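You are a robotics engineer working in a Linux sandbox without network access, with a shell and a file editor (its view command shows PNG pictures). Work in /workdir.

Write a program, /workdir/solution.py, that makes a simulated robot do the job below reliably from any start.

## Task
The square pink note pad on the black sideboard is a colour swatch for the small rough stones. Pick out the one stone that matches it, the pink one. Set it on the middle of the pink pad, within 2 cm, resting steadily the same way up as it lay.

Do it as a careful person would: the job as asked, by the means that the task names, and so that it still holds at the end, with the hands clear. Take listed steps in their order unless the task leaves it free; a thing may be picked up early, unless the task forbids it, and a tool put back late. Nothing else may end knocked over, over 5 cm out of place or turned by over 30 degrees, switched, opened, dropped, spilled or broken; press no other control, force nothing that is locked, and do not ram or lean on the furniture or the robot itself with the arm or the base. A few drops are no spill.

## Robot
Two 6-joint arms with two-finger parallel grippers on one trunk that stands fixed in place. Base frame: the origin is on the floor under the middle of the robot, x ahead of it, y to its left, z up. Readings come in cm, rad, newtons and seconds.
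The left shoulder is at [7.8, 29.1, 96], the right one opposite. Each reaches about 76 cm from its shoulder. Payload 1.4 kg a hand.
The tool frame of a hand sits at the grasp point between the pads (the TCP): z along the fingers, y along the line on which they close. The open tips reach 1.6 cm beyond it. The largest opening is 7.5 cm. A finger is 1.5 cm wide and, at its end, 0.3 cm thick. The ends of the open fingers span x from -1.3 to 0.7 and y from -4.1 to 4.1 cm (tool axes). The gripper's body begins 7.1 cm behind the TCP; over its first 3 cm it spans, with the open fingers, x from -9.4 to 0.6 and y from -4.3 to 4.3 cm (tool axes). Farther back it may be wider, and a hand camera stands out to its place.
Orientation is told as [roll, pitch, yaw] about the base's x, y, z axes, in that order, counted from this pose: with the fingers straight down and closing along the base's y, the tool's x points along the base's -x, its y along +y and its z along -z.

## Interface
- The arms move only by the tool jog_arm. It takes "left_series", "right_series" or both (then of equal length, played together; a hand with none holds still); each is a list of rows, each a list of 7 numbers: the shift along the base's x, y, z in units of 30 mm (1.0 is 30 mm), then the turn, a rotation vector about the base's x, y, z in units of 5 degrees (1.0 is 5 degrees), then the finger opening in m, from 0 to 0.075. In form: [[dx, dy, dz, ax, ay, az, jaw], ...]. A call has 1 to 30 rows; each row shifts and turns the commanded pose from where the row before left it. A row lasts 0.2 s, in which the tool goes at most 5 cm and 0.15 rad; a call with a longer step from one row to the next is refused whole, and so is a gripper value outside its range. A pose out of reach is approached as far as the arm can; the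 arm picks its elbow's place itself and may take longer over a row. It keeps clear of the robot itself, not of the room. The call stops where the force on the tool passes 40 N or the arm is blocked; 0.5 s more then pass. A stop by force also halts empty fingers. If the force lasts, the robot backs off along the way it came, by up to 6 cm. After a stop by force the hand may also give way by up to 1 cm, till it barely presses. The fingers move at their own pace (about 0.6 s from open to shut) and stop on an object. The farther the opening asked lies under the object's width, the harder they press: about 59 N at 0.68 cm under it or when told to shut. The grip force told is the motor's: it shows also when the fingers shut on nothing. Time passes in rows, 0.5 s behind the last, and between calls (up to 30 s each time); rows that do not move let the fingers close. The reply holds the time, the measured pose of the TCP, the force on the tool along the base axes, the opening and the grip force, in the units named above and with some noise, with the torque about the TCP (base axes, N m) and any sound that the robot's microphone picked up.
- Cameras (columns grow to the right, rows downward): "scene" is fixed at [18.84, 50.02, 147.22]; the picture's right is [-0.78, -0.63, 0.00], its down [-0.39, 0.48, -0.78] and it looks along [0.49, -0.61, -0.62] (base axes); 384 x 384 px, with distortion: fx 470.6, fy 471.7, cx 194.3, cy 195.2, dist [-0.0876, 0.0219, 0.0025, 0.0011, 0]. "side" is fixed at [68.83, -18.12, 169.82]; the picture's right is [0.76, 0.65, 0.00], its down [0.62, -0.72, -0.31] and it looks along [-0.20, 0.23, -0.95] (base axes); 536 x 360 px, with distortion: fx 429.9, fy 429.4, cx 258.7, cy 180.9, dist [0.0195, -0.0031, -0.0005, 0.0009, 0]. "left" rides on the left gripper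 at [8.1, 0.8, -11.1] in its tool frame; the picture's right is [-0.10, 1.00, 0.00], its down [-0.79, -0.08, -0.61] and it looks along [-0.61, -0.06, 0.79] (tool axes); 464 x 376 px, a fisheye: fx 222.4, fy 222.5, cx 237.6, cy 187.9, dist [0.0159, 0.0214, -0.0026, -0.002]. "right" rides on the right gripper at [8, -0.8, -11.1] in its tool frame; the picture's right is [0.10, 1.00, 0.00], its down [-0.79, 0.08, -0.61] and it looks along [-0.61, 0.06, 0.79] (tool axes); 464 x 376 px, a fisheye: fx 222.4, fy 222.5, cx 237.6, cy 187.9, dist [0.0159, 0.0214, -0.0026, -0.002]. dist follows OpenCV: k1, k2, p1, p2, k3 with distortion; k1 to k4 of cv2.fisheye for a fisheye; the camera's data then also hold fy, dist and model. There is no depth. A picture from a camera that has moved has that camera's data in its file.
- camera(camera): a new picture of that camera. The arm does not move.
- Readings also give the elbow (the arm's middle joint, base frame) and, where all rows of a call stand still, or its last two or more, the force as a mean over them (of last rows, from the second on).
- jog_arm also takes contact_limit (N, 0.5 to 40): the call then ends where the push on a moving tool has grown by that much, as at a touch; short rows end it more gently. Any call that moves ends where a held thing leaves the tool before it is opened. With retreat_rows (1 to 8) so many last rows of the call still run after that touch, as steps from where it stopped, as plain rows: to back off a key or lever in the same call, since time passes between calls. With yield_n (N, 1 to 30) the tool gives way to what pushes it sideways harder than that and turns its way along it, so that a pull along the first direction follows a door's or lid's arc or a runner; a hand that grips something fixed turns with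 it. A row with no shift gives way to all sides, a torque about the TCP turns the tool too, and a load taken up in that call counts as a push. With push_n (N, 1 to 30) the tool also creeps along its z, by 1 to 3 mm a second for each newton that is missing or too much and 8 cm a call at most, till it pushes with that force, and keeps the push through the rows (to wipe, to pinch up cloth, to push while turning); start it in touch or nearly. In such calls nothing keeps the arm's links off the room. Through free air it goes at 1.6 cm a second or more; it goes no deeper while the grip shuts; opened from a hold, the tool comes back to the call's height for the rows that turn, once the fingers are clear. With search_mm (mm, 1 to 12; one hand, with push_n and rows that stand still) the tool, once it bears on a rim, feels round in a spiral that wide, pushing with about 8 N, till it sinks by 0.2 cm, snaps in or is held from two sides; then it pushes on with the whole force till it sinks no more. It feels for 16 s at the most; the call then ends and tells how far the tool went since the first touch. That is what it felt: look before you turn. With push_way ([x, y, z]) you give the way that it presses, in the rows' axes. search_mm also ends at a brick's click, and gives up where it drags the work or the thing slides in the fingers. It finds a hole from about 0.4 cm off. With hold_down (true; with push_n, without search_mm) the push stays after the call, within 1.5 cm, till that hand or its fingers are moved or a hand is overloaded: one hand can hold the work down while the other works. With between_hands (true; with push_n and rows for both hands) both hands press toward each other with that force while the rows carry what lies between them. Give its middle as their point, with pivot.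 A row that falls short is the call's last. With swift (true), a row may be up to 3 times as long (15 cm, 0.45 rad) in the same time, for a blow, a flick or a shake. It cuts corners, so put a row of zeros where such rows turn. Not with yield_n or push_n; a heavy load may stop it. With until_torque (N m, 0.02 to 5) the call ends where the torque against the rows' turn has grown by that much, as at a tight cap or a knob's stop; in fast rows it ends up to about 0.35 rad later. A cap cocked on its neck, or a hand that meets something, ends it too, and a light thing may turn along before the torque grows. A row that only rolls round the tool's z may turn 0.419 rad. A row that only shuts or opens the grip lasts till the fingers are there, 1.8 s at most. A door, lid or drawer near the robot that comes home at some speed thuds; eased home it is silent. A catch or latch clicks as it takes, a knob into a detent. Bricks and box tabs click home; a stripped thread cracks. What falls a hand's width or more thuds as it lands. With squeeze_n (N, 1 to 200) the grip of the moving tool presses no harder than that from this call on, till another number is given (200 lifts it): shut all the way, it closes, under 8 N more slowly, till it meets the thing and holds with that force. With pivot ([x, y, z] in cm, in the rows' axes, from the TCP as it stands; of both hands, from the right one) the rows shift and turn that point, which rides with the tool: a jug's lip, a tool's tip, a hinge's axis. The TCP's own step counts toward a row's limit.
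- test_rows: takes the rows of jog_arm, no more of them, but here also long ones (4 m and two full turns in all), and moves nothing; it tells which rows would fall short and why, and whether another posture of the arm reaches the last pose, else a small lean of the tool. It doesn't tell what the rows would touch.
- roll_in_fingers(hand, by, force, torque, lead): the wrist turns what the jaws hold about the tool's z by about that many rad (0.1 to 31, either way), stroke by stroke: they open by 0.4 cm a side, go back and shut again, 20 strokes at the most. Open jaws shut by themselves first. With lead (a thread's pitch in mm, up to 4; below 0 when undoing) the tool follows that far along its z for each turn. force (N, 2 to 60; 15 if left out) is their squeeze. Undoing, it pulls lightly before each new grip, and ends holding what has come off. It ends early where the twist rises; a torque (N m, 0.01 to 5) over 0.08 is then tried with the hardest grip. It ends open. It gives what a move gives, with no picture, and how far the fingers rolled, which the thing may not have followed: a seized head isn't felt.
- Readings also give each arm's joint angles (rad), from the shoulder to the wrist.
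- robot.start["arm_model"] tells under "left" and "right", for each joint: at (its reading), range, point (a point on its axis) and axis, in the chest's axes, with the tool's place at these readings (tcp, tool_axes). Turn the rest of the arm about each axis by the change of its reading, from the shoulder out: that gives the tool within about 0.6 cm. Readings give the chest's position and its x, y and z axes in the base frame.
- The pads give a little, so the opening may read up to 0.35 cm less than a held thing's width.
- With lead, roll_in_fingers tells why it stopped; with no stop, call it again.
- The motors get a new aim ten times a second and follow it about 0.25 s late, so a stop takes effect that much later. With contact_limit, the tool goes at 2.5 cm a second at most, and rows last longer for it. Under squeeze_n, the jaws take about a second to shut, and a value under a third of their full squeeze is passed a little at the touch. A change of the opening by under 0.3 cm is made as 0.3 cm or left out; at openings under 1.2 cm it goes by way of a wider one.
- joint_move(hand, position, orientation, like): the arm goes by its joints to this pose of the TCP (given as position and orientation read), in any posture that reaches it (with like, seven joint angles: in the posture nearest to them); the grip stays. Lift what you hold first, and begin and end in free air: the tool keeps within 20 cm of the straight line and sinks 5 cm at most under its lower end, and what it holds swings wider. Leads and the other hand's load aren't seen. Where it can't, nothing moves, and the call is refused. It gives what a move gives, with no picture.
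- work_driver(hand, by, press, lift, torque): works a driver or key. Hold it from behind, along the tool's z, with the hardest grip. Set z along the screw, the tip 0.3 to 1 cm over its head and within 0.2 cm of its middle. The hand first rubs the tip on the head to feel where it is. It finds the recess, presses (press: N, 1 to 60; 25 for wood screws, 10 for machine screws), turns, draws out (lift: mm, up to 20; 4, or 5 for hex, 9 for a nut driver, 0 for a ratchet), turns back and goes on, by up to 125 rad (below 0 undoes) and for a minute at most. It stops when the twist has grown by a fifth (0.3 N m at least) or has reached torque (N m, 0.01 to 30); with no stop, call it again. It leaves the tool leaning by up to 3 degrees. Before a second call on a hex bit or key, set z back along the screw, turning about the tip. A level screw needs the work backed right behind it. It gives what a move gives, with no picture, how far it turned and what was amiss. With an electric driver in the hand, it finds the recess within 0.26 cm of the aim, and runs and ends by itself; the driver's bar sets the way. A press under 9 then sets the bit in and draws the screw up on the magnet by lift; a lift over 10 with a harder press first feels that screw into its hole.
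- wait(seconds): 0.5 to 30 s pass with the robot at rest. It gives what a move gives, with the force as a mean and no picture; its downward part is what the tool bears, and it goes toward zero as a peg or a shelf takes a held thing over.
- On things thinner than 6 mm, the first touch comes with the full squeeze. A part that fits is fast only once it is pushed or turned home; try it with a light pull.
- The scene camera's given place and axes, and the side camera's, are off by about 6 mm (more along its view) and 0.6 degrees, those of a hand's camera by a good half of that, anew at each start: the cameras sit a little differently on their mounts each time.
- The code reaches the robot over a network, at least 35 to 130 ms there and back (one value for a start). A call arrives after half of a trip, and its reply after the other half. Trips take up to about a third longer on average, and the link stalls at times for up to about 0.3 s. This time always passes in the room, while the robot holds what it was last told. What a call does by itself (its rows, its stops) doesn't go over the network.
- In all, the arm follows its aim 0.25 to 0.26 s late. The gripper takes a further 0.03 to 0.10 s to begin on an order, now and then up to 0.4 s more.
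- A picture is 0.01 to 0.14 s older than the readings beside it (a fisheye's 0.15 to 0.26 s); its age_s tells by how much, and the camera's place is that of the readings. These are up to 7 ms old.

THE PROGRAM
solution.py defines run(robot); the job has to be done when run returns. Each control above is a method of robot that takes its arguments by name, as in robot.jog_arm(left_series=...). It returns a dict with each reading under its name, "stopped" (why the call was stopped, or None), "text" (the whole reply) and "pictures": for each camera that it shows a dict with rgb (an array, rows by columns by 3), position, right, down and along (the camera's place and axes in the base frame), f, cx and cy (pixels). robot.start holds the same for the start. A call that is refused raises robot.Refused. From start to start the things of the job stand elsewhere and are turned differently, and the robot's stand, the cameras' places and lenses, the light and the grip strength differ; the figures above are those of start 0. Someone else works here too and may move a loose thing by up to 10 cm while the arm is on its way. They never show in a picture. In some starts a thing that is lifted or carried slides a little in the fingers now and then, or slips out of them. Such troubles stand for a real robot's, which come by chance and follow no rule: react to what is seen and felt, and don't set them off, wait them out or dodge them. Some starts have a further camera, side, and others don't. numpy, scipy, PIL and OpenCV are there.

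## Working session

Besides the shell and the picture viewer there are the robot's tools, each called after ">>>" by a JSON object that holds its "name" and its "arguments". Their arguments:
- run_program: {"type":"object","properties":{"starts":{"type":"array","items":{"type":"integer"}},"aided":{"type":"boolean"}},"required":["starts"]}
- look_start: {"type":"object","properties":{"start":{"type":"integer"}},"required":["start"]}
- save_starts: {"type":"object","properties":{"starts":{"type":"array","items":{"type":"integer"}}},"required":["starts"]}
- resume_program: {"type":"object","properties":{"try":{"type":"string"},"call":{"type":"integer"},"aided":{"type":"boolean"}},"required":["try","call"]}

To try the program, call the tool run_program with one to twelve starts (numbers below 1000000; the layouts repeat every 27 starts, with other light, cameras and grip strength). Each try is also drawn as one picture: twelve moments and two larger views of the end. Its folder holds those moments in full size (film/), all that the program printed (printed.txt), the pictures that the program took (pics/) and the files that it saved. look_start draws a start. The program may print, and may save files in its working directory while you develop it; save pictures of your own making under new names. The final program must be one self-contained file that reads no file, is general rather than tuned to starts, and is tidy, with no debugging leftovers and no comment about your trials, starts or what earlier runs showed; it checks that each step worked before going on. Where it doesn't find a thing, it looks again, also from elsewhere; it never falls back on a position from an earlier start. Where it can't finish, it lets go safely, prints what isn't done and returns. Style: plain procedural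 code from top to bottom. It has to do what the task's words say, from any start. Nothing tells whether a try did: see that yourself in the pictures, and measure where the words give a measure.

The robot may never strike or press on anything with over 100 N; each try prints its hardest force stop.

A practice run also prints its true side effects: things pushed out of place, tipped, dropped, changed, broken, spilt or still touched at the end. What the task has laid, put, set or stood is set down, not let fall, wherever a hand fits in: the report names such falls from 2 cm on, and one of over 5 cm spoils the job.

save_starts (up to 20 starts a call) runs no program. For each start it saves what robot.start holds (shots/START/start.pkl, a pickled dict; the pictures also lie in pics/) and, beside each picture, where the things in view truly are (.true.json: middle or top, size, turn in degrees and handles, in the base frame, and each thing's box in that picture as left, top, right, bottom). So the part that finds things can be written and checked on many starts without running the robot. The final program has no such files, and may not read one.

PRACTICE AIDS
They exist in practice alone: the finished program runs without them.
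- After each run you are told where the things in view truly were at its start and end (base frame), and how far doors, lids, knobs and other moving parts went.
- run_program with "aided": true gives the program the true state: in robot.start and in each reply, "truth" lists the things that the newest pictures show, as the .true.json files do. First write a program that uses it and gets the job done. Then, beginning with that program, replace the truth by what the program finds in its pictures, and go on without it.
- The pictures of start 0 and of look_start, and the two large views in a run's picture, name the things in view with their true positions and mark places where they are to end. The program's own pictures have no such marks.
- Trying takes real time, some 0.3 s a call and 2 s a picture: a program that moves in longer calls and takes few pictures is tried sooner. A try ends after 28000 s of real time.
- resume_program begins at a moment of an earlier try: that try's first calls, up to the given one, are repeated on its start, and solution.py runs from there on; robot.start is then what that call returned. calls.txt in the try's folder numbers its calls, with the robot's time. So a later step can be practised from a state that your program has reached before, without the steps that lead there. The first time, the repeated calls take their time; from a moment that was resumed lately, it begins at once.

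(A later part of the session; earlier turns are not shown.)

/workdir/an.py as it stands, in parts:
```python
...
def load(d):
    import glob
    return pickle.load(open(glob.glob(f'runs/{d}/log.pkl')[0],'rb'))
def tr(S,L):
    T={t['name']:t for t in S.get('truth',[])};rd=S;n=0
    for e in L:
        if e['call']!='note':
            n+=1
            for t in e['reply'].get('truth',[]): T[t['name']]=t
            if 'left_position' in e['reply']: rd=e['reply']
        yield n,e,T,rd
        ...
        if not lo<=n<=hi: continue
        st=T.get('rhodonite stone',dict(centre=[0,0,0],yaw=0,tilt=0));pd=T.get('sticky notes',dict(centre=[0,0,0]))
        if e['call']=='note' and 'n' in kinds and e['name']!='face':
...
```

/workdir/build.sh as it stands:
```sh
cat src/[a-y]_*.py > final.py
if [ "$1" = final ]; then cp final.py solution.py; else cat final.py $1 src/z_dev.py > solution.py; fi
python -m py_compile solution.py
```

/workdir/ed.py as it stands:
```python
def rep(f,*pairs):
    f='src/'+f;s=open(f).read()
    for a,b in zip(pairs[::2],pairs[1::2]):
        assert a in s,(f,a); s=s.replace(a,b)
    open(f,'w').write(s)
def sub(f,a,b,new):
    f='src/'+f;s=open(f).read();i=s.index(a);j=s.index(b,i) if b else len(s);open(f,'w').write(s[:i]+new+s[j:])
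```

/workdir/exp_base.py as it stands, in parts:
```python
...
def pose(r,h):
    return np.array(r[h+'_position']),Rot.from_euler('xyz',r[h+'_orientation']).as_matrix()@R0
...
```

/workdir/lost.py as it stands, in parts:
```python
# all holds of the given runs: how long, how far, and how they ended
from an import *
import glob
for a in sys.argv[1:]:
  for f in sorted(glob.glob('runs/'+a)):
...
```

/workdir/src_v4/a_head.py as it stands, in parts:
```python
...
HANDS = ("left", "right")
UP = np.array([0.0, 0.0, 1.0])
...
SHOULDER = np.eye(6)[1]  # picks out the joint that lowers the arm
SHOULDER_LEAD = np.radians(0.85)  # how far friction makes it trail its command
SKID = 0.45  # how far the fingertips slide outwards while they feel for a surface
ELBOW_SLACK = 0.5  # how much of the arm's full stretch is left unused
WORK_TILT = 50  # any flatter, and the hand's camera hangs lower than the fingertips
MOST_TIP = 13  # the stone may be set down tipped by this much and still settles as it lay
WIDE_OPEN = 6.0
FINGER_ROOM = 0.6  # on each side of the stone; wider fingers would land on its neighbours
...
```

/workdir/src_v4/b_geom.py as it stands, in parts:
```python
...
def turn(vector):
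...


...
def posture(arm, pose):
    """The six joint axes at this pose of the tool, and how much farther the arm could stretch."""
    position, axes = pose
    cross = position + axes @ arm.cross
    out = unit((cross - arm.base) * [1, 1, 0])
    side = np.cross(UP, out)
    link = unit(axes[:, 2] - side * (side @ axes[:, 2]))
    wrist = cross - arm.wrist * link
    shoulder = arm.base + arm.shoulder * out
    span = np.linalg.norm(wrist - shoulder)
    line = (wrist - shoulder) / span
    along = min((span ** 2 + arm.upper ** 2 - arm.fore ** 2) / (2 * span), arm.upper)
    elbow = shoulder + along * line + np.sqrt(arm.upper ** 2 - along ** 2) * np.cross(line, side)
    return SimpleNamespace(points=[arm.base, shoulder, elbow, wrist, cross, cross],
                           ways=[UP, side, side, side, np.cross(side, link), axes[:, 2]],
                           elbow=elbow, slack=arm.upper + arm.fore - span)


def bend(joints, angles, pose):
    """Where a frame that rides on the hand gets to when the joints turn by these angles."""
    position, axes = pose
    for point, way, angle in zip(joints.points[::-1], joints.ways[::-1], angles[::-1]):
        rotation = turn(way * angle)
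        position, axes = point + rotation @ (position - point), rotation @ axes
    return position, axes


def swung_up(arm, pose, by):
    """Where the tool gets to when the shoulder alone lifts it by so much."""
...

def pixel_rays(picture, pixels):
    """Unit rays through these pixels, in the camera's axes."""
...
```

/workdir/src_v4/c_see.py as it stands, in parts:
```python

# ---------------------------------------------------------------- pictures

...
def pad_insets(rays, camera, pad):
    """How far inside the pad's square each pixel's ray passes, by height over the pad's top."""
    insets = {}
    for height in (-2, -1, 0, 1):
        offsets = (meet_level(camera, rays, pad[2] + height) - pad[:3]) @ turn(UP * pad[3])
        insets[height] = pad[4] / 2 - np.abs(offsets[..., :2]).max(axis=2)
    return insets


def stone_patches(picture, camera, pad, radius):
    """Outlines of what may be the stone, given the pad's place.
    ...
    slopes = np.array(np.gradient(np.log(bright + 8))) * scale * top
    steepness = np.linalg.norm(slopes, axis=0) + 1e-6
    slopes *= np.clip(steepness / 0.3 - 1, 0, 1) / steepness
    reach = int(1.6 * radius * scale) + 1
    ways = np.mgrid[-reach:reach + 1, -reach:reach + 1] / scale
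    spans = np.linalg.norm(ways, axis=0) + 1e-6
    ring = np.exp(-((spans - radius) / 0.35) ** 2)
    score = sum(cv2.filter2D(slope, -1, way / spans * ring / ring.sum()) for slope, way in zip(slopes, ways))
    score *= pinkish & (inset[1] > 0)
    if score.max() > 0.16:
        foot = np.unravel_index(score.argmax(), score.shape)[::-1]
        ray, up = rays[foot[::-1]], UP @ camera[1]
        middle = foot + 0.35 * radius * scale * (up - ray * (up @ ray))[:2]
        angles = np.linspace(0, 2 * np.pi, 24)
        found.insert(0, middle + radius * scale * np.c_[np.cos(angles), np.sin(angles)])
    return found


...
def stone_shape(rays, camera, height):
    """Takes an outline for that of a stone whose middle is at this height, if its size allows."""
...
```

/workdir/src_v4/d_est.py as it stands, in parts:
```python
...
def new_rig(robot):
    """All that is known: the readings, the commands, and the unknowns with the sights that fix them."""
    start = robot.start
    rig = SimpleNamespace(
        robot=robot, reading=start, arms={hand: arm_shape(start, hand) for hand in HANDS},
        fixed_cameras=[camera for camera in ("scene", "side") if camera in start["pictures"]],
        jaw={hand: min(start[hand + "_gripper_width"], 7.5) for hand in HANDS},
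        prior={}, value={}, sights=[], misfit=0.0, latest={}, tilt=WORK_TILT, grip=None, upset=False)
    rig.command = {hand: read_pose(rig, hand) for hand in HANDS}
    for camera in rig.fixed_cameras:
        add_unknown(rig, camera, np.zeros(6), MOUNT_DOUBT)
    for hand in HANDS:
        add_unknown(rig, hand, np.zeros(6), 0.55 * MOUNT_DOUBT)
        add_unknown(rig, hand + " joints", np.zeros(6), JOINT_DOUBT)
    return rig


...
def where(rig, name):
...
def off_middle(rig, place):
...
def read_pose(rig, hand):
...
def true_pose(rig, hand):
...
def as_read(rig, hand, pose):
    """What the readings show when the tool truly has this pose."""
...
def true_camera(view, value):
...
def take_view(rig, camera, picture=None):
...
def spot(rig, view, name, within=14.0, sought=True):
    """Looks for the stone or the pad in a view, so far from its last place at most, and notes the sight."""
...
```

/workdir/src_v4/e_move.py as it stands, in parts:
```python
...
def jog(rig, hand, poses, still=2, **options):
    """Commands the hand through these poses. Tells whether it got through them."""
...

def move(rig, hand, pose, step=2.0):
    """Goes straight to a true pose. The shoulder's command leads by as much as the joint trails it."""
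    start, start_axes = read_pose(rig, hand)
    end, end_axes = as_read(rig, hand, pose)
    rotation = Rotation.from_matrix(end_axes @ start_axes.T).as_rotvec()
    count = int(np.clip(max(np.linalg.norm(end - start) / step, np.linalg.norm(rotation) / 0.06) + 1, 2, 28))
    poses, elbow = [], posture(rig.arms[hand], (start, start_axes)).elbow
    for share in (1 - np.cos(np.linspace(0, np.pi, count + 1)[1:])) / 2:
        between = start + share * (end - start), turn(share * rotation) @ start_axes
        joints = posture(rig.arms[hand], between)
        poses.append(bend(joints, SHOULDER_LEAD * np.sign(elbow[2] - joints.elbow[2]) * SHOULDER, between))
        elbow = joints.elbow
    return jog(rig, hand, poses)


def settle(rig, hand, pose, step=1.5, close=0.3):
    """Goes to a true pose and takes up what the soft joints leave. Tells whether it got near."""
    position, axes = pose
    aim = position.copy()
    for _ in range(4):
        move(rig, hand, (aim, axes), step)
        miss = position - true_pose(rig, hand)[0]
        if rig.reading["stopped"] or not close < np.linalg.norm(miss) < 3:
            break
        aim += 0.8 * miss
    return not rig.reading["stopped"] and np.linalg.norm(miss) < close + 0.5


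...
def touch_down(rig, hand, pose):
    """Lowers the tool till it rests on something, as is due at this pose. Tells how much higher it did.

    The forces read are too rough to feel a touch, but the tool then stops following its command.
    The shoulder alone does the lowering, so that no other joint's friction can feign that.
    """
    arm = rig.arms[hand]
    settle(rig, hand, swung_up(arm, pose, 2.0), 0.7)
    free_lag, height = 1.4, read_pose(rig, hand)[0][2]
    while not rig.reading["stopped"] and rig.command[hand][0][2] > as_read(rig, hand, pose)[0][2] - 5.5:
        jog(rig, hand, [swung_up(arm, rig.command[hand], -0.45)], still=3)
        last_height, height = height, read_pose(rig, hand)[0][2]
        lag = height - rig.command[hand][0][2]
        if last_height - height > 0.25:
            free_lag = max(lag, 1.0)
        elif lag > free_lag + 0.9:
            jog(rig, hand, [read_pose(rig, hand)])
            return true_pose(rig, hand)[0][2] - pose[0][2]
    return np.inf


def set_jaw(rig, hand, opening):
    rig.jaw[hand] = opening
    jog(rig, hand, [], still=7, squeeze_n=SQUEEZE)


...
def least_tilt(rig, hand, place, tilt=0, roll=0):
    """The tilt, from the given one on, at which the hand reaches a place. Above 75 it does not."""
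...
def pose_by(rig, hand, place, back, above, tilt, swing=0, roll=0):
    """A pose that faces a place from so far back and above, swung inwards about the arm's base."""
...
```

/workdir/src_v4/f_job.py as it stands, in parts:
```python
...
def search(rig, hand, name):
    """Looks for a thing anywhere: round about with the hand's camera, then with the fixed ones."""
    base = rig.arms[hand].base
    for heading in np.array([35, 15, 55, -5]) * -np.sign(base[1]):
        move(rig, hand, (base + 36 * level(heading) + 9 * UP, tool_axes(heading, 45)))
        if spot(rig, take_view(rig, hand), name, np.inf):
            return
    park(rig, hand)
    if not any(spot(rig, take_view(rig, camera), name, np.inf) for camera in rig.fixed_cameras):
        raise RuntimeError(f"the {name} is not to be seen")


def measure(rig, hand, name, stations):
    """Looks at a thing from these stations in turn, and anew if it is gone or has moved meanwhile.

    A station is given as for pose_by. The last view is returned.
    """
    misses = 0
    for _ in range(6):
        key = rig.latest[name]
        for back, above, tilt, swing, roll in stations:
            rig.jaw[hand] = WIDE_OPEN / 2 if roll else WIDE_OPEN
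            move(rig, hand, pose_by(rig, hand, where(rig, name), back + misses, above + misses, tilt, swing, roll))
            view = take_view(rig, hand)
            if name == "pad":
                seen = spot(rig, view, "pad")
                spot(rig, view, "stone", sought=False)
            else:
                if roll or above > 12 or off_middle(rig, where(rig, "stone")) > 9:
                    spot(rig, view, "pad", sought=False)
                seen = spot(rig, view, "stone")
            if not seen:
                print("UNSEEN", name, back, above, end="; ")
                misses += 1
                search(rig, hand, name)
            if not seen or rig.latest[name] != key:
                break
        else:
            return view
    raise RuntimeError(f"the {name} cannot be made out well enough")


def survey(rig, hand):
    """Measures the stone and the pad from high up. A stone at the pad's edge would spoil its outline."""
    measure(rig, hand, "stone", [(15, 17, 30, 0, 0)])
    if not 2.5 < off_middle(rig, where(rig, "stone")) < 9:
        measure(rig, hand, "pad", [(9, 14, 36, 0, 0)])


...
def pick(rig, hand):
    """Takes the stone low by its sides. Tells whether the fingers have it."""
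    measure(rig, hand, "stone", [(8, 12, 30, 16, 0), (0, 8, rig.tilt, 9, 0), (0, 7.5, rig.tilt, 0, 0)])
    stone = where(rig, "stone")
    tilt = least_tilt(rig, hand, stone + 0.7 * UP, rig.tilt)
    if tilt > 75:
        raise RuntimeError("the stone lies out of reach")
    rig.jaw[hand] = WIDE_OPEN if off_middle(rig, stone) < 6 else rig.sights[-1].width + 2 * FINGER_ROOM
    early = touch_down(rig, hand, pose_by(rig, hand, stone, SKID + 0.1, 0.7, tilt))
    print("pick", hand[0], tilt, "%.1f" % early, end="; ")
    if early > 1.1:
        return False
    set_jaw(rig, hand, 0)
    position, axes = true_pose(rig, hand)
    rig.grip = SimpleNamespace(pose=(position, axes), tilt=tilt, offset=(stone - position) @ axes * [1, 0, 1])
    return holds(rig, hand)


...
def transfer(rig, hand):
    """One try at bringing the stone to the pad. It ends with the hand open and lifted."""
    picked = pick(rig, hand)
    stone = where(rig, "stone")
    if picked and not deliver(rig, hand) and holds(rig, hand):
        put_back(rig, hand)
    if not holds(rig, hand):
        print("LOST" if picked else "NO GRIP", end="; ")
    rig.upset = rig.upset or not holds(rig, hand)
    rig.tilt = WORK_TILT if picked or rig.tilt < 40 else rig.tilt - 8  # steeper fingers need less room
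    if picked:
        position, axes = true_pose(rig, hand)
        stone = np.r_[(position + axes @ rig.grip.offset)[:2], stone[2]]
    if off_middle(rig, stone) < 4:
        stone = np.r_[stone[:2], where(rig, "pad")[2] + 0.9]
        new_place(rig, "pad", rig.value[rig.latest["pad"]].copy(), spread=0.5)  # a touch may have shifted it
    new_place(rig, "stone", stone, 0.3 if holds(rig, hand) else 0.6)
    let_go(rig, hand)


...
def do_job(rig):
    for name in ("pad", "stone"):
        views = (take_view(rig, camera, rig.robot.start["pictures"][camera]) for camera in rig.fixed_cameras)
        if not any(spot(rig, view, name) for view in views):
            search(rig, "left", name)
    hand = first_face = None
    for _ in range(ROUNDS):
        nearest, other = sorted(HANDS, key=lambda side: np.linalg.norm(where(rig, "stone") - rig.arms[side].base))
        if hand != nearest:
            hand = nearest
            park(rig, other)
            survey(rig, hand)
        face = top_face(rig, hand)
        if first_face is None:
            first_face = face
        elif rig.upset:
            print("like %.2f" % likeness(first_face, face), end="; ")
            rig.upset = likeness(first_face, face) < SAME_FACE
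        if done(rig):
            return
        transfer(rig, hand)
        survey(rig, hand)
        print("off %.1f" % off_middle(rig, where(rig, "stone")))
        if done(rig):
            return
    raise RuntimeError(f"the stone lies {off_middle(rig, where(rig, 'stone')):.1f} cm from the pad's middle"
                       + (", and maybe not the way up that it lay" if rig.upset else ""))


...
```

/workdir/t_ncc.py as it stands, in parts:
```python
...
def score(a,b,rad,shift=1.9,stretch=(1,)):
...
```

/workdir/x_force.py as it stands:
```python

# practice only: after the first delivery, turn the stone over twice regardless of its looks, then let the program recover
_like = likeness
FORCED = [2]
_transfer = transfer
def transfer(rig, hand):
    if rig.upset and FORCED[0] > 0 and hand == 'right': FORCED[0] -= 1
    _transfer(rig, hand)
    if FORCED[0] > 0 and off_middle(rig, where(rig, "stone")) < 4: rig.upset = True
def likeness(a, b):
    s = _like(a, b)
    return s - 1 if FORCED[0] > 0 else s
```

```bash
cd /workdir && python - <<'E'
from ed import *
rep('a_head.py','SKID = 0.45','SKID = 0.3','MOST_TIP = 13','PAD_TILT = 58  # flatter fingers hold more surely; at the pad, the camera hangs clear of the sideboard\nMOST_TIP = 13')
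rep('b_geom.py','elbow=elbow, slack=arm.upper + arm.fore - span)','elbow=elbow, out=out, slack=arm.upper + arm.fore - span)',
'def bend(joints','''def drawn_in(arm, pose):
    """The pose, drawn towards the arm's base as far as it takes to keep the elbow bent."""
    joints = posture(arm, pose)
    return pose[0] - max(0.0, ELBOW_SLACK - joints.slack) * joints.out, pose[1]


def bend(joints''')
rep('d_est.py','tilt=WORK_TILT, grip=None','failures=0, grip=None')
sub('e_move.py','def move(','def settle(','''def move(rig, hand, pose, step=2.0):
    """Goes straight to a true pose. The shoulder's command leads by as much as the joint trails it."""
    arm = rig.arms[hand]
    start, start_axes = read_pose(rig, hand)
    end, end_axes = as_read(rig, hand, pose)
    rotation = Rotation.from_matrix(end_axes @ start_axes.T).as_rotvec()
    count = int(np.clip(max(np.linalg.norm(end - start) / step, np.linalg.norm(rotation) / 0.06) + 1, 2, 28))
    poses, elbow = [], posture(arm, (start, start_axes)).elbow
    for share in (1 - np.cos(np.linspace(0, np.pi, count + 1)[1:])) / 2:
        between = drawn_in(arm, (start + share * (end - start), turn(share * rotation) @ start_axes))
        joints = posture(arm, between)
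        poses.append(bend(joints, SHOULDER_LEAD * np.sign(elbow[2] - joints.elbow[2]) * SHOULDER, between))
        elbow = joints.elbow
    return jog(rig, hand, poses)


''')
sub('e_move.py','    free_lag, height = 1.4','def set_jaw','''    first_height = height = read_pose(rig, hand)[0][2]
    free_lag = 2.4
    while not rig.reading["stopped"] and rig.command[hand][0][2] > as_read(rig, hand, pose)[0][2] - 5.5:
        jog(rig, hand, [swung_up(arm, rig.command[hand], -0.45)], still=3)
        last_height, height = height, read_pose(rig, hand)[0][2]
        lag = height - rig.command[hand][0][2]
        if height < min(last_height - 0.25, first_height - 0.7):
            free_lag = max(lag, 0.0)
        elif lag > max(free_lag, 1.0) + 0.9:
            jog(rig, hand, [swung_up(arm, rig.command[hand], lag - free_lag + 0.6)])
            return true_pose(rig, hand)[0][2] - pose[0][2]
    return np.inf


''')
sub('f_job.py','def measure(','def survey(','''def measure(rig, hand, name, stations):
    """Looks at a thing from these stations in turn, and anew if it has moved or none of them shows it.

    A station is given as for pose_by. The last view that shows the thing is returned.
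    """
    for extra in range(5):
        key, showing = rig.latest[name], None
        for back, above, tilt, swing, roll in stations:
            rig.jaw[hand] = WIDE_OPEN / 2 if roll else WIDE_OPEN
            move(rig, hand, pose_by(rig, hand, where(rig, name), back + extra, above + extra, tilt, swing, roll))
            view = take_view(rig, hand)
            if name == "stone" and (roll or above > 12 or off_middle(rig, where(rig, "stone")) > 9):
                spot(rig, view, "pad", sought=False)
            if spot(rig, view, name):
                showing = view
            else:
                print("UNSEEN", name, back, above, end="; ")
                search(rig, hand, name)
            if name == "pad":
                spot(rig, view, "stone", sought=False)
            if rig.latest[name] != key:
                break
        if showing and rig.latest[name] == key:
            return showing
    raise RuntimeError(f"the {name} cannot be made out well enough")


''')
sub('f_job.py','    measure(rig, hand, "stone", [(8, 12','    early = touch_down(rig, hand, pose_by(rig, hand, stone, SKID','''    measure(rig, hand, "stone", [(8, 12, 30, 16, 0), (0, 8, WORK_TILT, 9, 0), (0, 7.5, WORK_TILT, 0, 0)])
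    stone = where(rig, "stone")
    if off_middle(rig, stone) < 5:
        tilt, rig.jaw[hand] = PAD_TILT, WIDE_OPEN
    else:
        tilt = WORK_TILT - 8 * (rig.failures % 3)  # steeper fingers need less room
        rig.jaw[hand] = rig.sights[-1].width + 2 * FINGER_ROOM
    tilt = least_tilt(rig, hand, stone + 0.7 * UP, tilt)
    if tilt > 75:
        raise RuntimeError("the stone lies out of reach")
''')
rep('f_job.py','''    rig.tilt = WORK_TILT if picked or rig.tilt < 40 else rig.tilt - 8  # steeper fingers need less room
''','''    rig.failures = 0 if picked else rig.failures + 1
''')
E
sh build.sh && cat > t_r2.py <<'E'
# collects all logged stone views with the pad estimate that the program had then (after its glimpse)
from an import *
import glob
C=[]
for a in sys.argv[1:]:
  for f in sorted(glob.glob('runs/'+a)):
    d=f[5:];S,L=load(d);rig=new_rig(SimpleNamespace(start=S));E=[(n,e,dict(T),rd) for n,e,T,rd in tr(S,L)]
    for i,(n,e,T,rd) in enumerate(E):
        if e['call']!='camera' or 'deliver' in e['stack'] or 'pad' not in e['latest'] or e['args']['camera'] not in HANDS or 'rhodonite stone' not in T: continue
        h=e['args']['camera'];st,pd=T['rhodonite stone'],T['sticky notes'];off=np.subtract(st['centre'],pd['centre'])
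        rig.reading=rd;p=e['reply']['pictures'][h];v=take_view(rig,h,p);val=dict(e['value']);nx=E[i+1][1];gl=False;key=e['latest']['pad']
        if nx['call']=='note' and nx['name']=='pad' and 'DROP' not in nx['camera']: val=dict(nx['value']);gl=True;key=nx['key']
        vk=[k for k in val if k[0]=='view'];val[v.key]=val[vk[-1]] if vk else np.zeros(1);cam=true_camera(v,val);pad=val[key]
        C.append(dict(d=d,n=n,stack=e['stack'],p=p,cam=cam,pad=pad,off=off,tilt=st['tilt'],gl=gl))
pickle.dump(C,open('/tmp/views.pkl','wb'));print(len(C))
E
python t_r2.py '02[1-5]*'; cat > t_r3.py <<'E'
from an import *
import an
from multiprocessing import Pool
C=pickle.load(open('/tmp/views.pkl','rb'))
src=open('src/c_see.py').read().replace('    if score.max() >','    SC[0]=score.max()\n    if score.max() >');an.SC=SC=[0];exec(src,an.__dict__)
def one(i):
    c=C[i];SC[0]=-1;P=an.stone_patches(c['p'],c['cam'],c['pad'],1.45);ring=bool(P) and P[0].dtype==float;er=np.nan,np.nan
    if ring:
        s=stone_shape(pixel_rays(c['p'],P[0]),c['cam'],c['pad'][2]+.9);w=c['pad'][:3]-c['cam'][0];er=((s.guess-c['pad'][:3]-c['off'])@turn(UP*np.arctan2(w[1],w[0])))[:2] if s else (99,99)
    return SC[0],ring,*er
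R=np.array(Pool(2).map(one,range(len(C))));off=np.array([np.linalg.norm(c['off'][:2]) for c in C]);gl=np.array([c['gl'] for c in C])
np.set_printoptions(precision=2)
for nm,m in(('on<2',off<2),('on 2-4',(off>=2)&(off<4)),('empty',off>7)):
    for g in(1,0):
        s=R[m&(gl==g)&(R[:,0]>=0),0];print(nm,'glimpse',g,len(s),'notop',(m&(gl==g)&(R[:,0]<0)).sum(),np.percentile(s,[0,2,10,50,90,98,100]) if len(s) else '')
for i,c in enumerate(C):
    on=off[i]<4
    if len(sys.argv)>1 and(R[i,1]!=on or on and np.hypot(*R[i,2:])>2): print(i,c['d'],c['n'],c['stack'][-36:-10],'gl',int(c['gl']),'off %.1f'%off[i],R[i,[0,2,3]])
m=(off<4)&(R[:,1]>0)&gl;print('err',np.median(R[m,2:],0),np.percentile(np.abs(R[m,2:]),[68,95],axis=0))
E
python t_r3.py v
```

```text
834
on<2 glimpse 1 209 notop 0 [0.21 0.27 0.31 0.43 0.56 0.63 0.68]
on<2 glimpse 0 164 notop 5 [0.12 0.17 0.30 0.40 0.54 0.60 0.62]
on 2-4 glimpse 1 54 notop 0 [0.15 0.17 0.20 0.32 0.40 0.43 0.43]
on 2-4 glimpse 0 111 notop 0 [0.08 0.09 0.18 0.28 0.38 0.42 0.43]
empty glimpse 1 150 notop 0 [0.00 0.00 0.00 0.00 0.02 0.04 0.06]
empty glimpse 0 106 notop 21 [0.00 0.00 0.00 0.03 0.18 0.24 0.25]
30 021_start33 7 _job/transfer/pick/measure gl 0 off 24.1 [  0.18  17.14 -17.62]
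97 021_start42 7 _job/transfer/pick/measure gl 0 off 22.8 [  0.18  15.39 -22.03]
125 022_start39 13 transfer/pick/pick/measure gl 0 off 28.4 [  0.18  21.04 -19.86]
130 022_start39 52 do_job/survey/measure gl 0 off 0.4 [0.12  nan  nan]
131 022_start39 54 _job/survey/measure/search gl 0 off 0.4 [-1.00   nan   nan]
132 022_start39 56 _job/survey/measure/search gl 0 off 0.4 [0.16  nan  nan]
133 022_start39 58 do_job/survey/measure gl 0 off 0.4 [-1.00   nan   nan]
134 022_start39 60 _job/survey/measure/search gl 0 off 0.4 [-1.00   nan   nan]
135 022_start39 62 _job/survey/measure/search gl 0 off 0.4 [-1.00   nan   nan]
136 022_start39 64 _job/survey/measure/search gl 0 off 0.4 [-1.00   nan   nan]
137 022_start39 66 _job/survey/measure/search gl 0 off 0.4 [ 0.20 -2.21  0.91]
237 023_start39 9 transfer/pick/pick/measure gl 0 off 28.4 [  0.22  20.09 -18.84]
313 023_start43 140 do_job/roll_over/measure gl 0 off 3.6 [0.16  nan  nan]
395 024_start39 9 transfer/pick/pick/measure gl 0 off 28.4 [  0.25  19.12 -19.08]
409 024_start39 95 oll_over/pick/pick/measure gl 0 off 1.4 [0.13  nan  nan]
463 024_start43 87 oll_over/pick/pick/measure gl 0 off 1.0 [ 0.40  2.55 -0.44]
502 025_start11 9 ob/top_face/measure/search gl 0 off 23.5 [  0.22  15.50 -15.80]
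512 025_start11 77 sfer/transfer/pick/measure gl 0 off 0.9 [ 0.39 -1.89 -1.00]
518 025_start11 103 sfer/transfer/pick/measure gl 0 off 2.1 [ 0.25 -2.04 -1.45]
524 025_start11 129 sfer/transfer/pick/measure gl 0 off 2.1 [ 0.27 -2.76 -1.16]
530 025_start11 158 sfer/transfer/pick/measure gl 0 off 2.2 [ 0.29 -2.57 -1.39]
535 025_start11 182 sfer/transfer/pick/measure gl 0 off 3.1 [ 0.21  1.41 -5.97]
540 025_start11 207 sfer/transfer/pick/measure gl 0 off 5.2 [ 0.18 -0.18 -2.42]
541 025_start11 209 ansfer/pick/measure/search gl 0 off 5.2 [ 0.23 -0.01 -1.90]
543 025_start11 213 ansfer/pick/measure/search gl 0 off 5.2 [ 0.19 -0.82 -0.97]
545 025_start11 217 ansfer/pick/measure/search gl 0 off 5.2 [ 0.19  0.62 -6.18]
547 025_start11 221 ansfer/pick/measure/search gl 0 off 5.2 [ 0.19 -0.53 -6.99]
549 025_start11 225 ansfer/pick/measure/search gl 0 off 5.2 [ 0.18 -0.09 -6.67]
551 025_start11 229 ansfer/pick/measure/search gl 0 off 5.2 [ 0.18  0.33 -6.33]
554 025_start45 7 do_job/top_face/measure gl 0 off 22.7 [ 0.17 25.57  0.61]
569 025_start45 103 sfer/transfer/pick/measure gl 0 off 2.7 [0.09  nan  nan]
572 025_start45 109 sfer/transfer/pick/measure gl 0 off 2.7 [0.09  nan  nan]
575 025_start45 115 sfer/transfer/pick/measure gl 0 off 2.7 [0.08  nan  nan]
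578 025_start45 121 sfer/transfer/pick/measure gl 0 off 2.7 [0.08  nan  nan]
581 025_start45 127 sfer/transfer/pick/measure gl 0 off 2.7 [0.09  nan  nan]
584 025_start45 133 sfer/transfer/pick/measure gl 0 off 2.7 [0.11  nan  nan]
589 025_start46 9 sfer/transfer/pick/measure gl 0 off 28.5 [  0.24  18.10 -19.10]
618 025_start47 7 do_job/top_face/measure gl 0 off 23.0 [ 0.17 25.31  0.08]
650 025_start47 206 sfer/transfer/pick/measure gl 0 off 2.9 [0.18 1.86 1.71]
671 025_start48 80 do_job/top_face/measure gl 1 off 2.1 [0.15  nan  nan]
677 025_start48 121 do_job/top_face/measure gl 0 off 2.2 [0.15  nan  nan]
680 025_start48 127 sfer/transfer/pick/measure gl 0 off 2.2 [0.18 0.75 5.79]
688 025_start50 9 sfer/transfer/pick/measure gl 0 off 25.3 [  0.25  15.63 -18.10]
696 025_start50 40 sfer/transfer/pick/measure gl 0 off 24.9 [  0.17  18.53 -14.06]
747 025_start51 13 sfer/transfer/pick/measure gl 0 off 24.8 [  0.20  19.50 -20.79]
782 025_start52 9 sfer/transfer/pick/measure gl 0 off 29.5 [  0.18  22.56 -20.73]
813 025_start52 188 _job/survey/measure/search gl 0 off 42.4 [ 0.19 46.35 -4.41]
817 025_start52 196 _job/survey/measure/search gl 0 off 42.4 [ 0.19 46.28 -4.28]
821 025_start52 204 _job/survey/measure/search gl 0 off 42.4 [ 0.19 46.19 -4.26]
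825 025_start52 212 _job/survey/measure/search gl 0 off 42.4 [ 0.18 46.13 -4.69]
829 025_start52 220 _job/survey/measure/search gl 0 off 42.4 [ 0.18 46.43 -4.30]
833 025_start52 228 _job/survey/measure/search gl 0 off 42.4 [ 0.19 46.33 -4.41]
err [0.18 0.01] [[0.53 0.17]
 [0.90 0.48]]
```

```bash
cd /workdir && sed -i 's/val\[vk\[-1\]\] if vk else np.zeros(1)/val[vk[-1]] if gl else np.zeros(1)/' t_r2.py && python t_r2.py '02[1-5]*' && python t_r3.py v | grep -v 022_start39
```

```text
834
on<2 glimpse 1 209 notop 0 [0.21 0.27 0.31 0.43 0.56 0.63 0.68]
on<2 glimpse 0 164 notop 5 [0.12 0.21 0.30 0.41 0.54 0.58 0.62]
on 2-4 glimpse 1 54 notop 0 [0.15 0.17 0.20 0.32 0.40 0.43 0.43]
on 2-4 glimpse 0 111 notop 0 [0.08 0.09 0.20 0.29 0.38 0.42 0.44]
empty glimpse 1 150 notop 0 [0.00 0.00 0.00 0.00 0.02 0.04 0.06]
empty glimpse 0 106 notop 21 [0.00 0.00 0.00 0.02 0.14 0.19 0.19]
30 021_start33 7 _job/transfer/pick/measure gl 0 off 24.1 [  0.18  17.12 -17.72]
97 021_start42 7 _job/transfer/pick/measure gl 0 off 22.8 [  0.17  15.37 -21.95]
487 024_start43 241 oll_over/pick/pick/measure gl 0 off 2.6 [ 0.36  1.92 -1.23]
541 025_start11 209 ansfer/pick/measure/search gl 0 off 5.2 [ 0.23 -0.01 -1.90]
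543 025_start11 213 ansfer/pick/measure/search gl 0 off 5.2 [ 0.19 -0.82 -0.97]
545 025_start11 217 ansfer/pick/measure/search gl 0 off 5.2 [ 0.19  0.62 -6.18]
547 025_start11 221 ansfer/pick/measure/search gl 0 off 5.2 [ 0.19 -0.53 -6.99]
549 025_start11 225 ansfer/pick/measure/search gl 0 off 5.2 [ 0.18 -0.09 -6.67]
551 025_start11 229 ansfer/pick/measure/search gl 0 off 5.2 [ 0.18  0.33 -6.33]
554 025_start45 7 do_job/top_face/measure gl 0 off 22.7 [ 0.17 25.18  0.90]
569 025_start45 103 sfer/transfer/pick/measure gl 0 off 2.7 [0.09  nan  nan]
572 025_start45 109 sfer/transfer/pick/measure gl 0 off 2.7 [0.09  nan  nan]
575 025_start45 115 sfer/transfer/pick/measure gl 0 off 2.7 [0.08  nan  nan]
578 025_start45 121 sfer/transfer/pick/measure gl 0 off 2.7 [0.08  nan  nan]
581 025_start45 127 sfer/transfer/pick/measure gl 0 off 2.7 [0.10  nan  nan]
584 025_start45 133 sfer/transfer/pick/measure gl 0 off 2.7 [0.11  nan  nan]
618 025_start47 7 do_job/top_face/measure gl 0 off 23.0 [ 0.17 25.36  0.05]
671 025_start48 80 do_job/top_face/measure gl 1 off 2.1 [0.15  nan  nan]
677 025_start48 121 do_job/top_face/measure gl 0 off 2.2 [0.15  nan  nan]
725 025_start50 214 sfer/transfer/pick/measure gl 0 off 3.1 [ 0.30 -2.88  0.50]
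813 025_start52 188 _job/survey/measure/search gl 0 off 42.4 [ 0.19 46.35 -4.41]
817 025_start52 196 _job/survey/measure/search gl 0 off 42.4 [ 0.19 46.28 -4.28]
821 025_start52 204 _job/survey/measure/search gl 0 off 42.4 [ 0.19 46.19 -4.26]
825 025_start52 212 _job/survey/measure/search gl 0 off 42.4 [ 0.18 46.13 -4.69]
829 025_start52 220 _job/survey/measure/search gl 0 off 42.4 [ 0.18 46.43 -4.30]
833 025_start52 228 _job/survey/measure/search gl 0 off 42.4 [ 0.19 46.33 -4.41]
err [0.18 0.01] [[0.53 0.17]
 [0.90 0.48]]
```

```bash
cd /workdir && python - <<'E'
from ed import *
rep('c_see.py','score *= pinkish & (inset[1] > 0)','score *= pinkish & top','(-2, -1, 0, 1)','(-2, -1, 0)','score.max() > 0.16','score.max() > 0.13')
E
python t_r3.py v | grep -v "022_start39\|025_start52"
```

```text
on<2 glimpse 1 209 notop 0 [0.21 0.27 0.31 0.43 0.56 0.63 0.68]
on<2 glimpse 0 164 notop 5 [0.12 0.21 0.30 0.41 0.54 0.58 0.62]
on 2-4 glimpse 1 54 notop 0 [0.15 0.17 0.20 0.32 0.40 0.43 0.43]
on 2-4 glimpse 0 111 notop 0 [0.08 0.09 0.18 0.28 0.38 0.42 0.44]
empty glimpse 1 150 notop 0 [0.00 0.00 0.00 0.00 0.00 0.00 0.00]
empty glimpse 0 106 notop 21 [0.00 0.00 0.00 0.01 0.06 0.13 0.16]
311 023_start43 136 do_job/survey/measure gl 0 off 3.6 [0.11  nan  nan]
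487 024_start43 241 oll_over/pick/pick/measure gl 0 off 2.6 [ 0.36  1.92 -1.23]
569 025_start45 103 sfer/transfer/pick/measure gl 0 off 2.7 [0.09  nan  nan]
572 025_start45 109 sfer/transfer/pick/measure gl 0 off 2.7 [0.09  nan  nan]
575 025_start45 115 sfer/transfer/pick/measure gl 0 off 2.7 [0.08  nan  nan]
578 025_start45 121 sfer/transfer/pick/measure gl 0 off 2.7 [0.08  nan  nan]
581 025_start45 127 sfer/transfer/pick/measure gl 0 off 2.7 [0.10  nan  nan]
584 025_start45 133 sfer/transfer/pick/measure gl 0 off 2.7 [0.11  nan  nan]
618 025_start47 7 do_job/top_face/measure gl 0 off 23.0 [ 0.16 24.61  0.37]
677 025_start48 121 do_job/top_face/measure gl 0 off 2.2 [ 0.15  1.88 -0.78]
696 025_start50 40 sfer/transfer/pick/measure gl 0 off 24.9 [  0.16  17.53 -14.30]
725 025_start50 214 sfer/transfer/pick/measure gl 0 off 3.1 [ 0.30 -2.88  0.50]
err [0.18 0.01] [[0.53 0.17]
 [0.90 0.48]]
```

```bash
cd /workdir && python - <<'E'
from ed import *
rep('f_job.py','''        if spot(rig, take_view(rig, hand), name, np.inf):
            return
''','''        view = take_view(rig, hand)
        if name == "stone":
            spot(rig, view, "pad", sought=False)
        if spot(rig, view, name, np.inf):
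            return
''')
E
sh build.sh x_force.py
```

```text
(no output)
```

>>> {"name": "run_program", "arguments": {"starts": [11,45,47,50,51,52], "aided": true}}

```text
start 11: the program ran to its end; ended at 520 s after 242 calls; force stops 0; side effects: none; picture: runs/026_start11/film.png
truly, at the start (base frame, cm): rhodonite stone middle [66.4, 6.1, 83.5], turned -144.0 degrees; sticky notes middle [62.3, -17.0, 82.5], turned -145.0 degrees; quartz stone middle [64.7, 1.1, 83.5], turned -72.0 degrees; malachite stone middle [59.5, -40.0, 82.9], turned -90.0 degrees; quartz stone middle [69.0, -2.0, 83.7], turned 0.0 degrees; coral piece middle [63.4, 21.3, 86.8], turned -90.0 degrees
truly, at the end (base frame, cm): rhodonite stone middle [64.1, -18.8, 84.0], turned -129.0 degrees; sticky notes middle [63.8, -18.8, 82.5], turned -147.0 degrees; malachite stone middle [59.5, -40.0, 82.9], turned -90.0 degrees; coral piece middle [63.4, 21.3, 86.8], turned -90.0 degrees; table flag middle [66.5, -45.7, 105.5], turned 40.0 degrees
truly, parts that move: salt lamp switch turns from 0 (shut) to 50 (open) degrees: 50 at the start, 50 to 50 on the way, 50 at the end; black sideboard top drawer slides from 0 (shut) to 280 (open) mm: 0 at the start, 0 to 0 on the way, 0 at the end
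pick l 50 0.3; set 0.3; off 1.0
T0 like -0.16; pick r 58 -0.5; NO GRIP; off 2.1
T0 like -0.20; pick r 58 -0.7; turn inf; LOST; off 2.2
T69 like 0.46; pick r 58 -0.7; turn 1.4; off 1.5
T118 like 0.46; pick r 58 -0.4; turn 0.7; off 1.9
T0 like 0.90; pick r 58 -0.2; set -0.3; off 0.3

start 45: the program ran to its end; ended at 697 s after 284 calls; force stops 0; side effects: rhodonite tipped; picture: runs/026_start45/film.png
truly, at the start (base frame, cm): rhodonite stone middle [66.4, 16.1, 83.5], turned -144.0 degrees; sticky notes middle [62.7, -6.3, 82.5], turned -87.0 degrees; quartz stone middle [64.7, 11.1, 83.5], turned -72.0 degrees; coral piece middle [63.4, 31.3, 86.8], turned -90.0 degrees; stone dish middle [69.0, 12.5, 83.9], turned -90.0 degrees; malachite stone middle [59.5, -30.0, 82.9], turned -90.0 degrees; quartz stone middle [69.0, 8.0, 83.7], turned 0.0 degrees
truly, at the end (base frame, cm): rhodonite stone middle [57.8, -7.6, 83.1], turned 55.0 degrees; sticky notes middle [63.4, -7.5, 82.5], turned -84.0 degrees; malachite stone middle [59.5, -30.0, 82.9], turned -90.0 degrees; coral piece middle [63.4, 31.3, 86.8], turned -90.0 degrees; table flag middle [66.5, -35.7, 105.5], turned 40.0 degrees; pyrite cluster middle [62.8, -42.5, 83.9], turned -90.0 degrees; small pot middle [60.5, -53.0, 85.1], turned -90.0 degrees
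truly, parts that move: salt lamp switch turns from 0 (shut) to 50 (open) degrees: 50 at the start, 50 to 50 on the way, 50 at the end; black sideboard top drawer slides from 0 (shut) to 280 (open) mm: 0 at the start, 0 to 0 on the way, 0 at the end
pick l 50 -0.1; set 0.0; off 0.2
T0 like -0.15; pick r 58 -0.2; turn -0.6; off 1.0
T69 like -0.50; pick r 58 0.1; turn -0.6; off 2.2
T118 like 0.47; pick r 58 0.3; NO GRIP; off 2.8
T118 like 0.47; pick r 58 -0.6; NO GRIP; off 8.3
T117 like 0.46; UNSEEN stone 0 8; UNSEEN stone 0 7.5; pick r 34 0.3; LOST; UNSEEN stone 15 17; UNSEEN stone 15 17; UNSEEN stone 15 17; UNSEEN stone 15 17; UNSEEN stone 15 17; Not done: the stone cannot be made out well enough

start 47: the program ran to its end; ended at 670 s after 324 calls; force stops 0; side effects: none; picture: runs/026_start47/film.png
truly, at the start (base frame, cm): rhodonite stone middle [66.4, 16.1, 83.5], turned -144.0 degrees; sticky notes middle [62.6, -6.6, 82.5], turned 98.0 degrees; malachite stone middle [59.5, -30.0, 82.9], turned -90.0 degrees; quartz stone middle [64.7, 11.1, 83.5], turned -72.0 degrees; coral piece middle [63.4, 31.3, 86.8], turned -90.0 degrees; stone dish middle [69.0, 12.5, 83.9], turned -90.0 degrees; quartz stone middle [69.0, 8.0, 83.7], turned 0.0 degrees; table flag middle [66.5, -35.7, 105.5], turned 40.0 degrees
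truly, at the end (base frame, cm): rhodonite stone middle [62.6, -7.0, 84.0], turned -118.0 degrees; sticky notes middle [63.3, -6.5, 82.5], turned 98.0 degrees; malachite stone middle [59.5, -30.0, 82.9], turned -90.0 degrees; coral piece middle [63.4, 31.3, 86.8], turned -90.0 degrees; table flag middle [66.5, -35.7, 105.5], turned 40.0 degrees; pyrite cluster middle [62.8, -42.5, 83.9], turned -90.0 degrees; small pot middle [60.5, -53.0, 85.1], turned -90.0 degrees
truly, parts that move: black sideboard top drawer slides from 0 (shut) to 280 (open) mm: 0 at the start, 0 to 0 on the way, 0 at the end; salt lamp switch turns from 0 (shut) to 50 (open) degrees: 50 at the start, 50 to 50 on the way, 50 at the end
pick l 50 -0.1; LOST; off 20.2
T24 like -0.28; pick l 50 -0.4; set 0.0; off 0.0
T0 like -0.15; pick r 58 -0.4; turn -0.4; off 1.4
T69 like -0.53; pick r 58 -0.2; turn -0.6; off 1.7
T118 like 0.51; pick r 58 -0.4; turn -0.5; off 2.4
UNSEEN stone -2 7; UNSEEN stone -2 7; T0 like 0.94; pick r 58 -0.0; set -0.4; off 1.1

start 50: the program ran to its end; ended at 225 s after 109 calls; force stops 0; side effects: none; picture: runs/026_start50/film.png
truly, at the start (base frame, cm): rhodonite stone middle [66.4, 6.1, 83.5], turned -144.0 degrees; sticky notes middle [59.1, -18.1, 82.5], turned 179.0 degrees; coral piece middle [63.4, 21.3, 86.8], turned -90.0 degrees; quartz stone middle [64.7, 1.1, 83.5], turned -72.0 degrees; malachite stone middle [59.5, -40.0, 82.9], turned -90.0 degrees; stone dish middle [69.0, 2.5, 83.9], turned -90.0 degrees; quartz stone middle [69.0, -2.0, 83.7], turned 0.0 degrees
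truly, at the end (base frame, cm): rhodonite stone middle [59.6, -16.5, 84.0], turned -160.0 degrees; sticky notes middle [59.0, -18.0, 82.5], turned 180.0 degrees; malachite stone middle [59.5, -40.0, 82.9], turned -90.0 degrees; coral piece middle [63.4, 21.3, 86.8], turned -90.0 degrees; table flag middle [66.5, -45.7, 105.5], turned 40.0 degrees
truly, parts that move: salt lamp switch turns from 0 (shut) to 50 (open) degrees: 50 at the start, 50 to 50 on the way, 50 at the end; black sideboard top drawer slides from 0 (shut) to 280 (open) mm: 0 at the start, 0 to 0 on the way, 0 at the end
pick l 50 -0.1; set -0.2; off 0.5
T0 like -0.17; pick r 58 0.0; LOST; off 1.3
T0 like -0.18; pick r 58 0.1; LOST; off 1.4
T0 like 0.80;

start 51: the program ran to its end; ended at 411 s after 200 calls; force stops 0; side effects: none; picture: runs/026_start51/film.png
truly, at the start (base frame, cm): rhodonite stone middle [66.4, 6.1, 83.5], turned -144.0 degrees; sticky notes middle [61.2, -18.2, 82.5], turned -85.0 degrees; malachite stone middle [59.5, -40.0, 82.9], turned -90.0 degrees; quartz stone middle [64.7, 1.1, 83.5], turned -72.0 degrees; coral piece middle [63.4, 21.3, 86.8], turned -90.0 degrees
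truly, at the end (base frame, cm): rhodonite stone middle [61.1, -17.7, 84.0], turned -135.0 degrees; sticky notes middle [61.8, -17.8, 82.5], turned -84.0 degrees; malachite stone middle [59.5, -40.0, 82.9], turned -90.0 degrees; coral piece middle [63.4, 21.3, 86.8], turned -90.0 degrees; table flag middle [66.5, -45.7, 105.5], turned 40.0 degrees
truly, parts that move: black sideboard top drawer slides from 0 (shut) to 280 (open) mm: 0 at the start, 0 to 0 on the way, 0 at the end; salt lamp switch turns from 0 (shut) to 50 (open) degrees: 50 at the start, 50 to 50 on the way, 50 at the end
pick l 50 0.1; set 0.0; off 0.7
T0 like -0.16; pick r 58 -0.1; turn -0.3; off 1.0
T87 like -0.51; pick r 58 -0.3; turn -0.6; off 1.5
T118 like 0.47; pick r 58 -0.3; turn -0.5; off 0.7
T0 like 0.85;

start 52: the program ran to its end; ended at 400 s after 199 calls; force stops 0; side effects: none; picture: runs/026_start52/film.png
truly, at the start (base frame, cm): rhodonite stone middle [61.4, 16.1, 83.5], turned -144.0 degrees; sticky notes middle [56.9, -13.1, 82.5], turned 142.0 degrees; coral piece middle [58.4, 31.3, 86.8], turned -90.0 degrees; malachite stone middle [54.5, -30.0, 82.9], turned -90.0 degrees; quartz stone middle [59.7, 11.1, 83.5], turned -72.0 degrees; quartz stone middle [64.0, 8.0, 83.7], turned 0.0 degrees
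truly, at the end (base frame, cm): rhodonite stone middle [56.6, -13.0, 84.0], turned -137.0 degrees; sticky notes middle [57.4, -12.7, 82.5], turned 142.0 degrees; malachite stone middle [54.5, -30.0, 82.9], turned -90.0 degrees; coral piece middle [58.4, 31.3, 86.8], turned -90.0 degrees; table flag middle [61.5, -35.7, 105.5], turned 40.0 degrees; pyrite cluster middle [57.9, -42.5, 83.9], turned -90.0 degrees; small pot middle [55.5, -53.0, 85.1], turned -90.0 degrees; quartz stone middle [59.7, 11.1, 83.5], turned -72.0 degrees; table flag middle [63.5, -51.2, 105.5], turned 40.0 degrees
truly, parts that move: salt lamp switch turns from 0 (shut) to 50 (open) degrees: 50 at the start, 50 to 50 on the way, 50 at the end; black sideboard top drawer slides from 0 (shut) to 280 (open) mm: 0 at the start, 0 to 0 on the way, 0 at the end
pick l 50 -0.1; set -0.3; off 0.3
T0 like -0.18; pick r 58 -0.1; turn -0.6; off 1.6
T87 like -0.52; pick r 58 -0.1; turn -0.5; off 1.5
T118 like 0.48; pick r 58 -0.2; turn -0.8; off 0.8
T0 like 0.74;
```

```bash
cd /workdir && export OMP_NUM_THREADS=1 OPENBLAS_NUM_THREADS=1; python t_grip.py '026*' | cut -c5-; python t_skid.py '026*'; python lost.py '026*' | cut -c1-200 | grep -v "   ok"
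```

```text
11 75 t59 ref [-1.3 +0.1 +0.4] est [-0.0 +0.1 +0.2] yaw  174 T0 w 0.0 mv [+1.8 -0.3 +0.0] T0 FAIL
11 101 t59 ref [-1.5 +0.1 +0.5] est [+0.1 +0.1 -0.0] yaw  158 T0 w 2.54 mv [+0.3 -0.1 +0.0] T1 
11 132 t58 ref [-0.8 +0.1 +0.2] est [-0.1 +0.1 -0.0] yaw -122 T69 w 1.92 mv [+0.3 -0.4 +0.0] T93 
11 176 t59 ref [-0.4 +0.5 +0.3] est [+0.0 +0.1 +0.3] yaw  123 T118 w 3.31 mv [+0.0 +0.0 +0.0] T118 
11 219 t58 ref [-0.7 +0.1 +0.6] est [-0.1 +0.1 +0.5] yaw -144 T0 w 2.81 mv [+0.1 -0.1 +0.0] T1 
45 73 t60 ref [-0.2 -0.1 +0.6] est [-0.2 -0.1 +0.5] yaw  171 T0 w 2.97 mv [+0.0 -0.2 +0.0] T1 
45 114 t61 ref [+0.7 +0.2 +0.2] est [-0.1 +0.2 +0.8] yaw -118 T69 w 1.96 mv [-0.3 +0.1 +0.0] T74 
45 164 t61 ref [+2.1 -0.1 +0.4] est [+0.3 -0.2 +1.0] yaw  114 T118 w 0.0 mv [-0.7 -0.1 +0.0] T118 FAIL
45 188 t60 ref [-0.0 +0.3 +0.4] est [-0.2 -0.1 +0.1] yaw  154 T118 w 0.07 mv [-2.7 -0.2 -1.1] T117 FAIL
45 220 t36 ref [-0.8 +0.6 +0.5] est [-0.2 +0.0 +1.0] yaw   67 T117 w 3.05 mv [+0.2 +0.2 +0.0] T115 
47 122 t60 ref [-0.3 +0.0 +0.3] est [-0.1 -0.0 +0.3] yaw  146 T0 w 3.18 mv [+0.0 +0.1 +0.0] T0 
47 171 t60 ref [+0.2 -0.2 -0.1] est [-0.0 -0.1 +0.5] yaw -117 T69 w 1.92 mv [-0.4 -0.3 +0.0] T82 
47 225 t60 ref [+0.0 -0.1 +0.1] est [-0.0 -0.1 +0.3] yaw  119 T118 w 3.34 mv [+0.1 -0.1 +0.0] T118 
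47 292 t61 ref [-0.3 -0.4 +0.2] est [-0.0 +0.1 +0.7] yaw -148 T0 w 2.78 mv [-0.1 -0.5 +0.0] T0 
50 72 t61 ref [+0.3 +0.2 +1.8] est [+0.1 +0.1 +0.7] yaw  165 T0 w 2.72 mv [-0.0 +0.4 +0.0] T1 
50 97 t61 ref [-0.1 +0.1 +1.8] est [+0.0 +0.1 +0.8] yaw -169 T0 w 2.66 mv [-0.1 +0.3 +0.0] T0 
51 70 t60 ref [-0.5 +0.1 +0.6] est [-0.1 +0.1 +0.6] yaw  168 T0 w 2.94 mv [+0.0 +0.1 +0.0] T0 
51 114 t60 ref [-0.0 -0.2 +0.3] est [+0.1 +0.0 +0.4] yaw -146 T87 w 1.86 mv [-0.4 -0.0 +0.0] T89 
51 166 t59 ref [-0.5 +0.2 +0.4] est [-0.2 -0.2 +0.4] yaw  122 T118 w 3.24 mv [-0.0 +0.3 +0.0] T118 
52 75 t59 ref [+0.3 +0.2 +0.5] est [+0.1 +0.1 +0.6] yaw  164 T0 w 2.78 mv [-0.1 +0.0 +0.0] T3 
52 119 t59 ref [+1.2 -0.1 +0.1] est [+0.2 +0.0 +0.6] yaw -139 T87 w 1.76 mv [-0.2 -0.2 +0.0] T87 
52 167 t59 ref [+0.5 +0.1 +0.3] est [-0.0 -0.1 +0.5] yaw  111 T118 w 3.44 mv [+0.1 -0.0 +0.0] T118 
left 7 
 mean [-0.02 -0.30 +0.02 +0.01 +0.02 +0.55 +0.67] 
 sd   [+0.06 +0.12 +0.15 +0.19 +0.18 +0.20 +0.24]
right 22 
 mean [+0.04 -0.42 -0.01 -0.02 -0.03 +0.38 +0.53] 
 sd   [+0.09 +0.11 +0.13 +0.13 +0.16 +0.27 +0.34]
026_start11
   right LOST call 107 after 12.4s w0 2.54 F 9 from [ 63.5 -16.3  84.0] to [ 64.4 -19.5  84.4] tilt 69 in ['deliver', 'touch_down', 'settle', 'move']
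026_start45
   right LOST call 222 after 2.2s w0 3.05 F 12 from [57.0 -7.0 83.1] to [57.8 -7.6 83.1] tilt 117 in ['deliver', 'rise', 'settle', 'move']
026_start47
   left LOST call 33 after 5.4s w0 2.75 F 12 from [66.3 15.9 83.5] to [67.6 12.4 83.8] tilt 24 in ['deliver', 'settle', 'move']
026_start50
   right LOST call 74 after 1.7s w0 2.72 F 13 from [ 59.2 -17.3  84.0] to [ 59.7 -16.9  84.0] tilt 0 in ['deliver', 'rise', 'settle', 'move']
   right LOST call 99 after 2.8s w0 2.66 F 13 from [ 59.5 -16.6  84.0] to [ 59.6 -16.5  84.0] tilt 0 in ['deliver', 'rise', 'settle', 'move']
```

```bash
cd /workdir && python an.py 026_start45 n 140 190 | cut -c1-120; python an.py 026_start45 c 140 190 | cut -c1-4 | tr '\n' ' '
```

```text
141    right ('pad', 35) dm 1.1 err [-0.4 -0.1 -0.6] [7.5] dq [-1.1  2.0 -1.6  3.2 -2.3 -2.1]
141    right ('stone', 36) dm 0.0 err [ 1.0  0.1 -1.0] [] dq [-1.1  2.0 -1.6  3.2 -2.3 -2.1]
143    right ('pad', 35) dm 0.8 err [-0.4 -0.1 -0.6] [7.5] dq [-1.2  2.0 -1.6  3.2 -2.3 -2.1]
143    right ('stone', 36) dm 0.2 err [ 0.9  0.1 -1.0] [] dq [-1.2  2.0 -1.6  3.2 -2.3 -2.1]
145    right ('stone', 36) dm 1.1 err [ 0.7  0.1 -0.9] [] dq [-1.2  1.9 -1.6  3.2 -2.3 -2.2]
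147    right ('stone', 36) dm 2.3 err [ 0.8  0.3 -1.1] [] dq [-1.2  2.0 -1.7  3.3 -2.3 -2.3]
149    right ('stone', 36) dm 15.1 err [ 1.0  0.6 -1.1] [] dq [-1.3  1.8 -1.2  2.9 -2.5 -2.3]
151    right ('stone', 36) dm 6.3 err [ 1.2  0.5 -1.2] [] dq [-1.2  1.8 -1.2  3.0 -2.4 -2.2]
169    right ('pad', 43) dm 0.5 err [-0.3  0.0 -0.6] [7.5] dq [-1.2  1.7 -1.2  2.9 -2.4 -2.2]
169    right ('stone', 44) dm 0.0 err [ 0.9  0.5 -0.9] [] dq [-1.2  1.7 -1.2  2.9 -2.4 -2.2]
171    right ('stone', 44) dm 0.1 err [ 0.8  0.4 -0.9] [] dq [-1.2  1.7 -1.2  2.9 -2.4 -2.2]
173    right ('stone', 44) dm 1.2 err [ 0.6  0.2 -0.5] [] dq [-1.2  1.7 -1.1  2.9 -2.4 -2.1]
175    right ('stone', 44) dm 0.8 err [ 0.4  0.1 -0.4] [] dq [-1.2  1.7 -1.1  2.8 -2.4 -2.1]
177    right ('stone', 44) dm 12.9 err [-0.4  0.1 -0.3] [] dq [-1.3  1.9 -1.4  3.2 -2.7 -1.9]
141  143  145  147  149  151  169  171  173  175  177  
```

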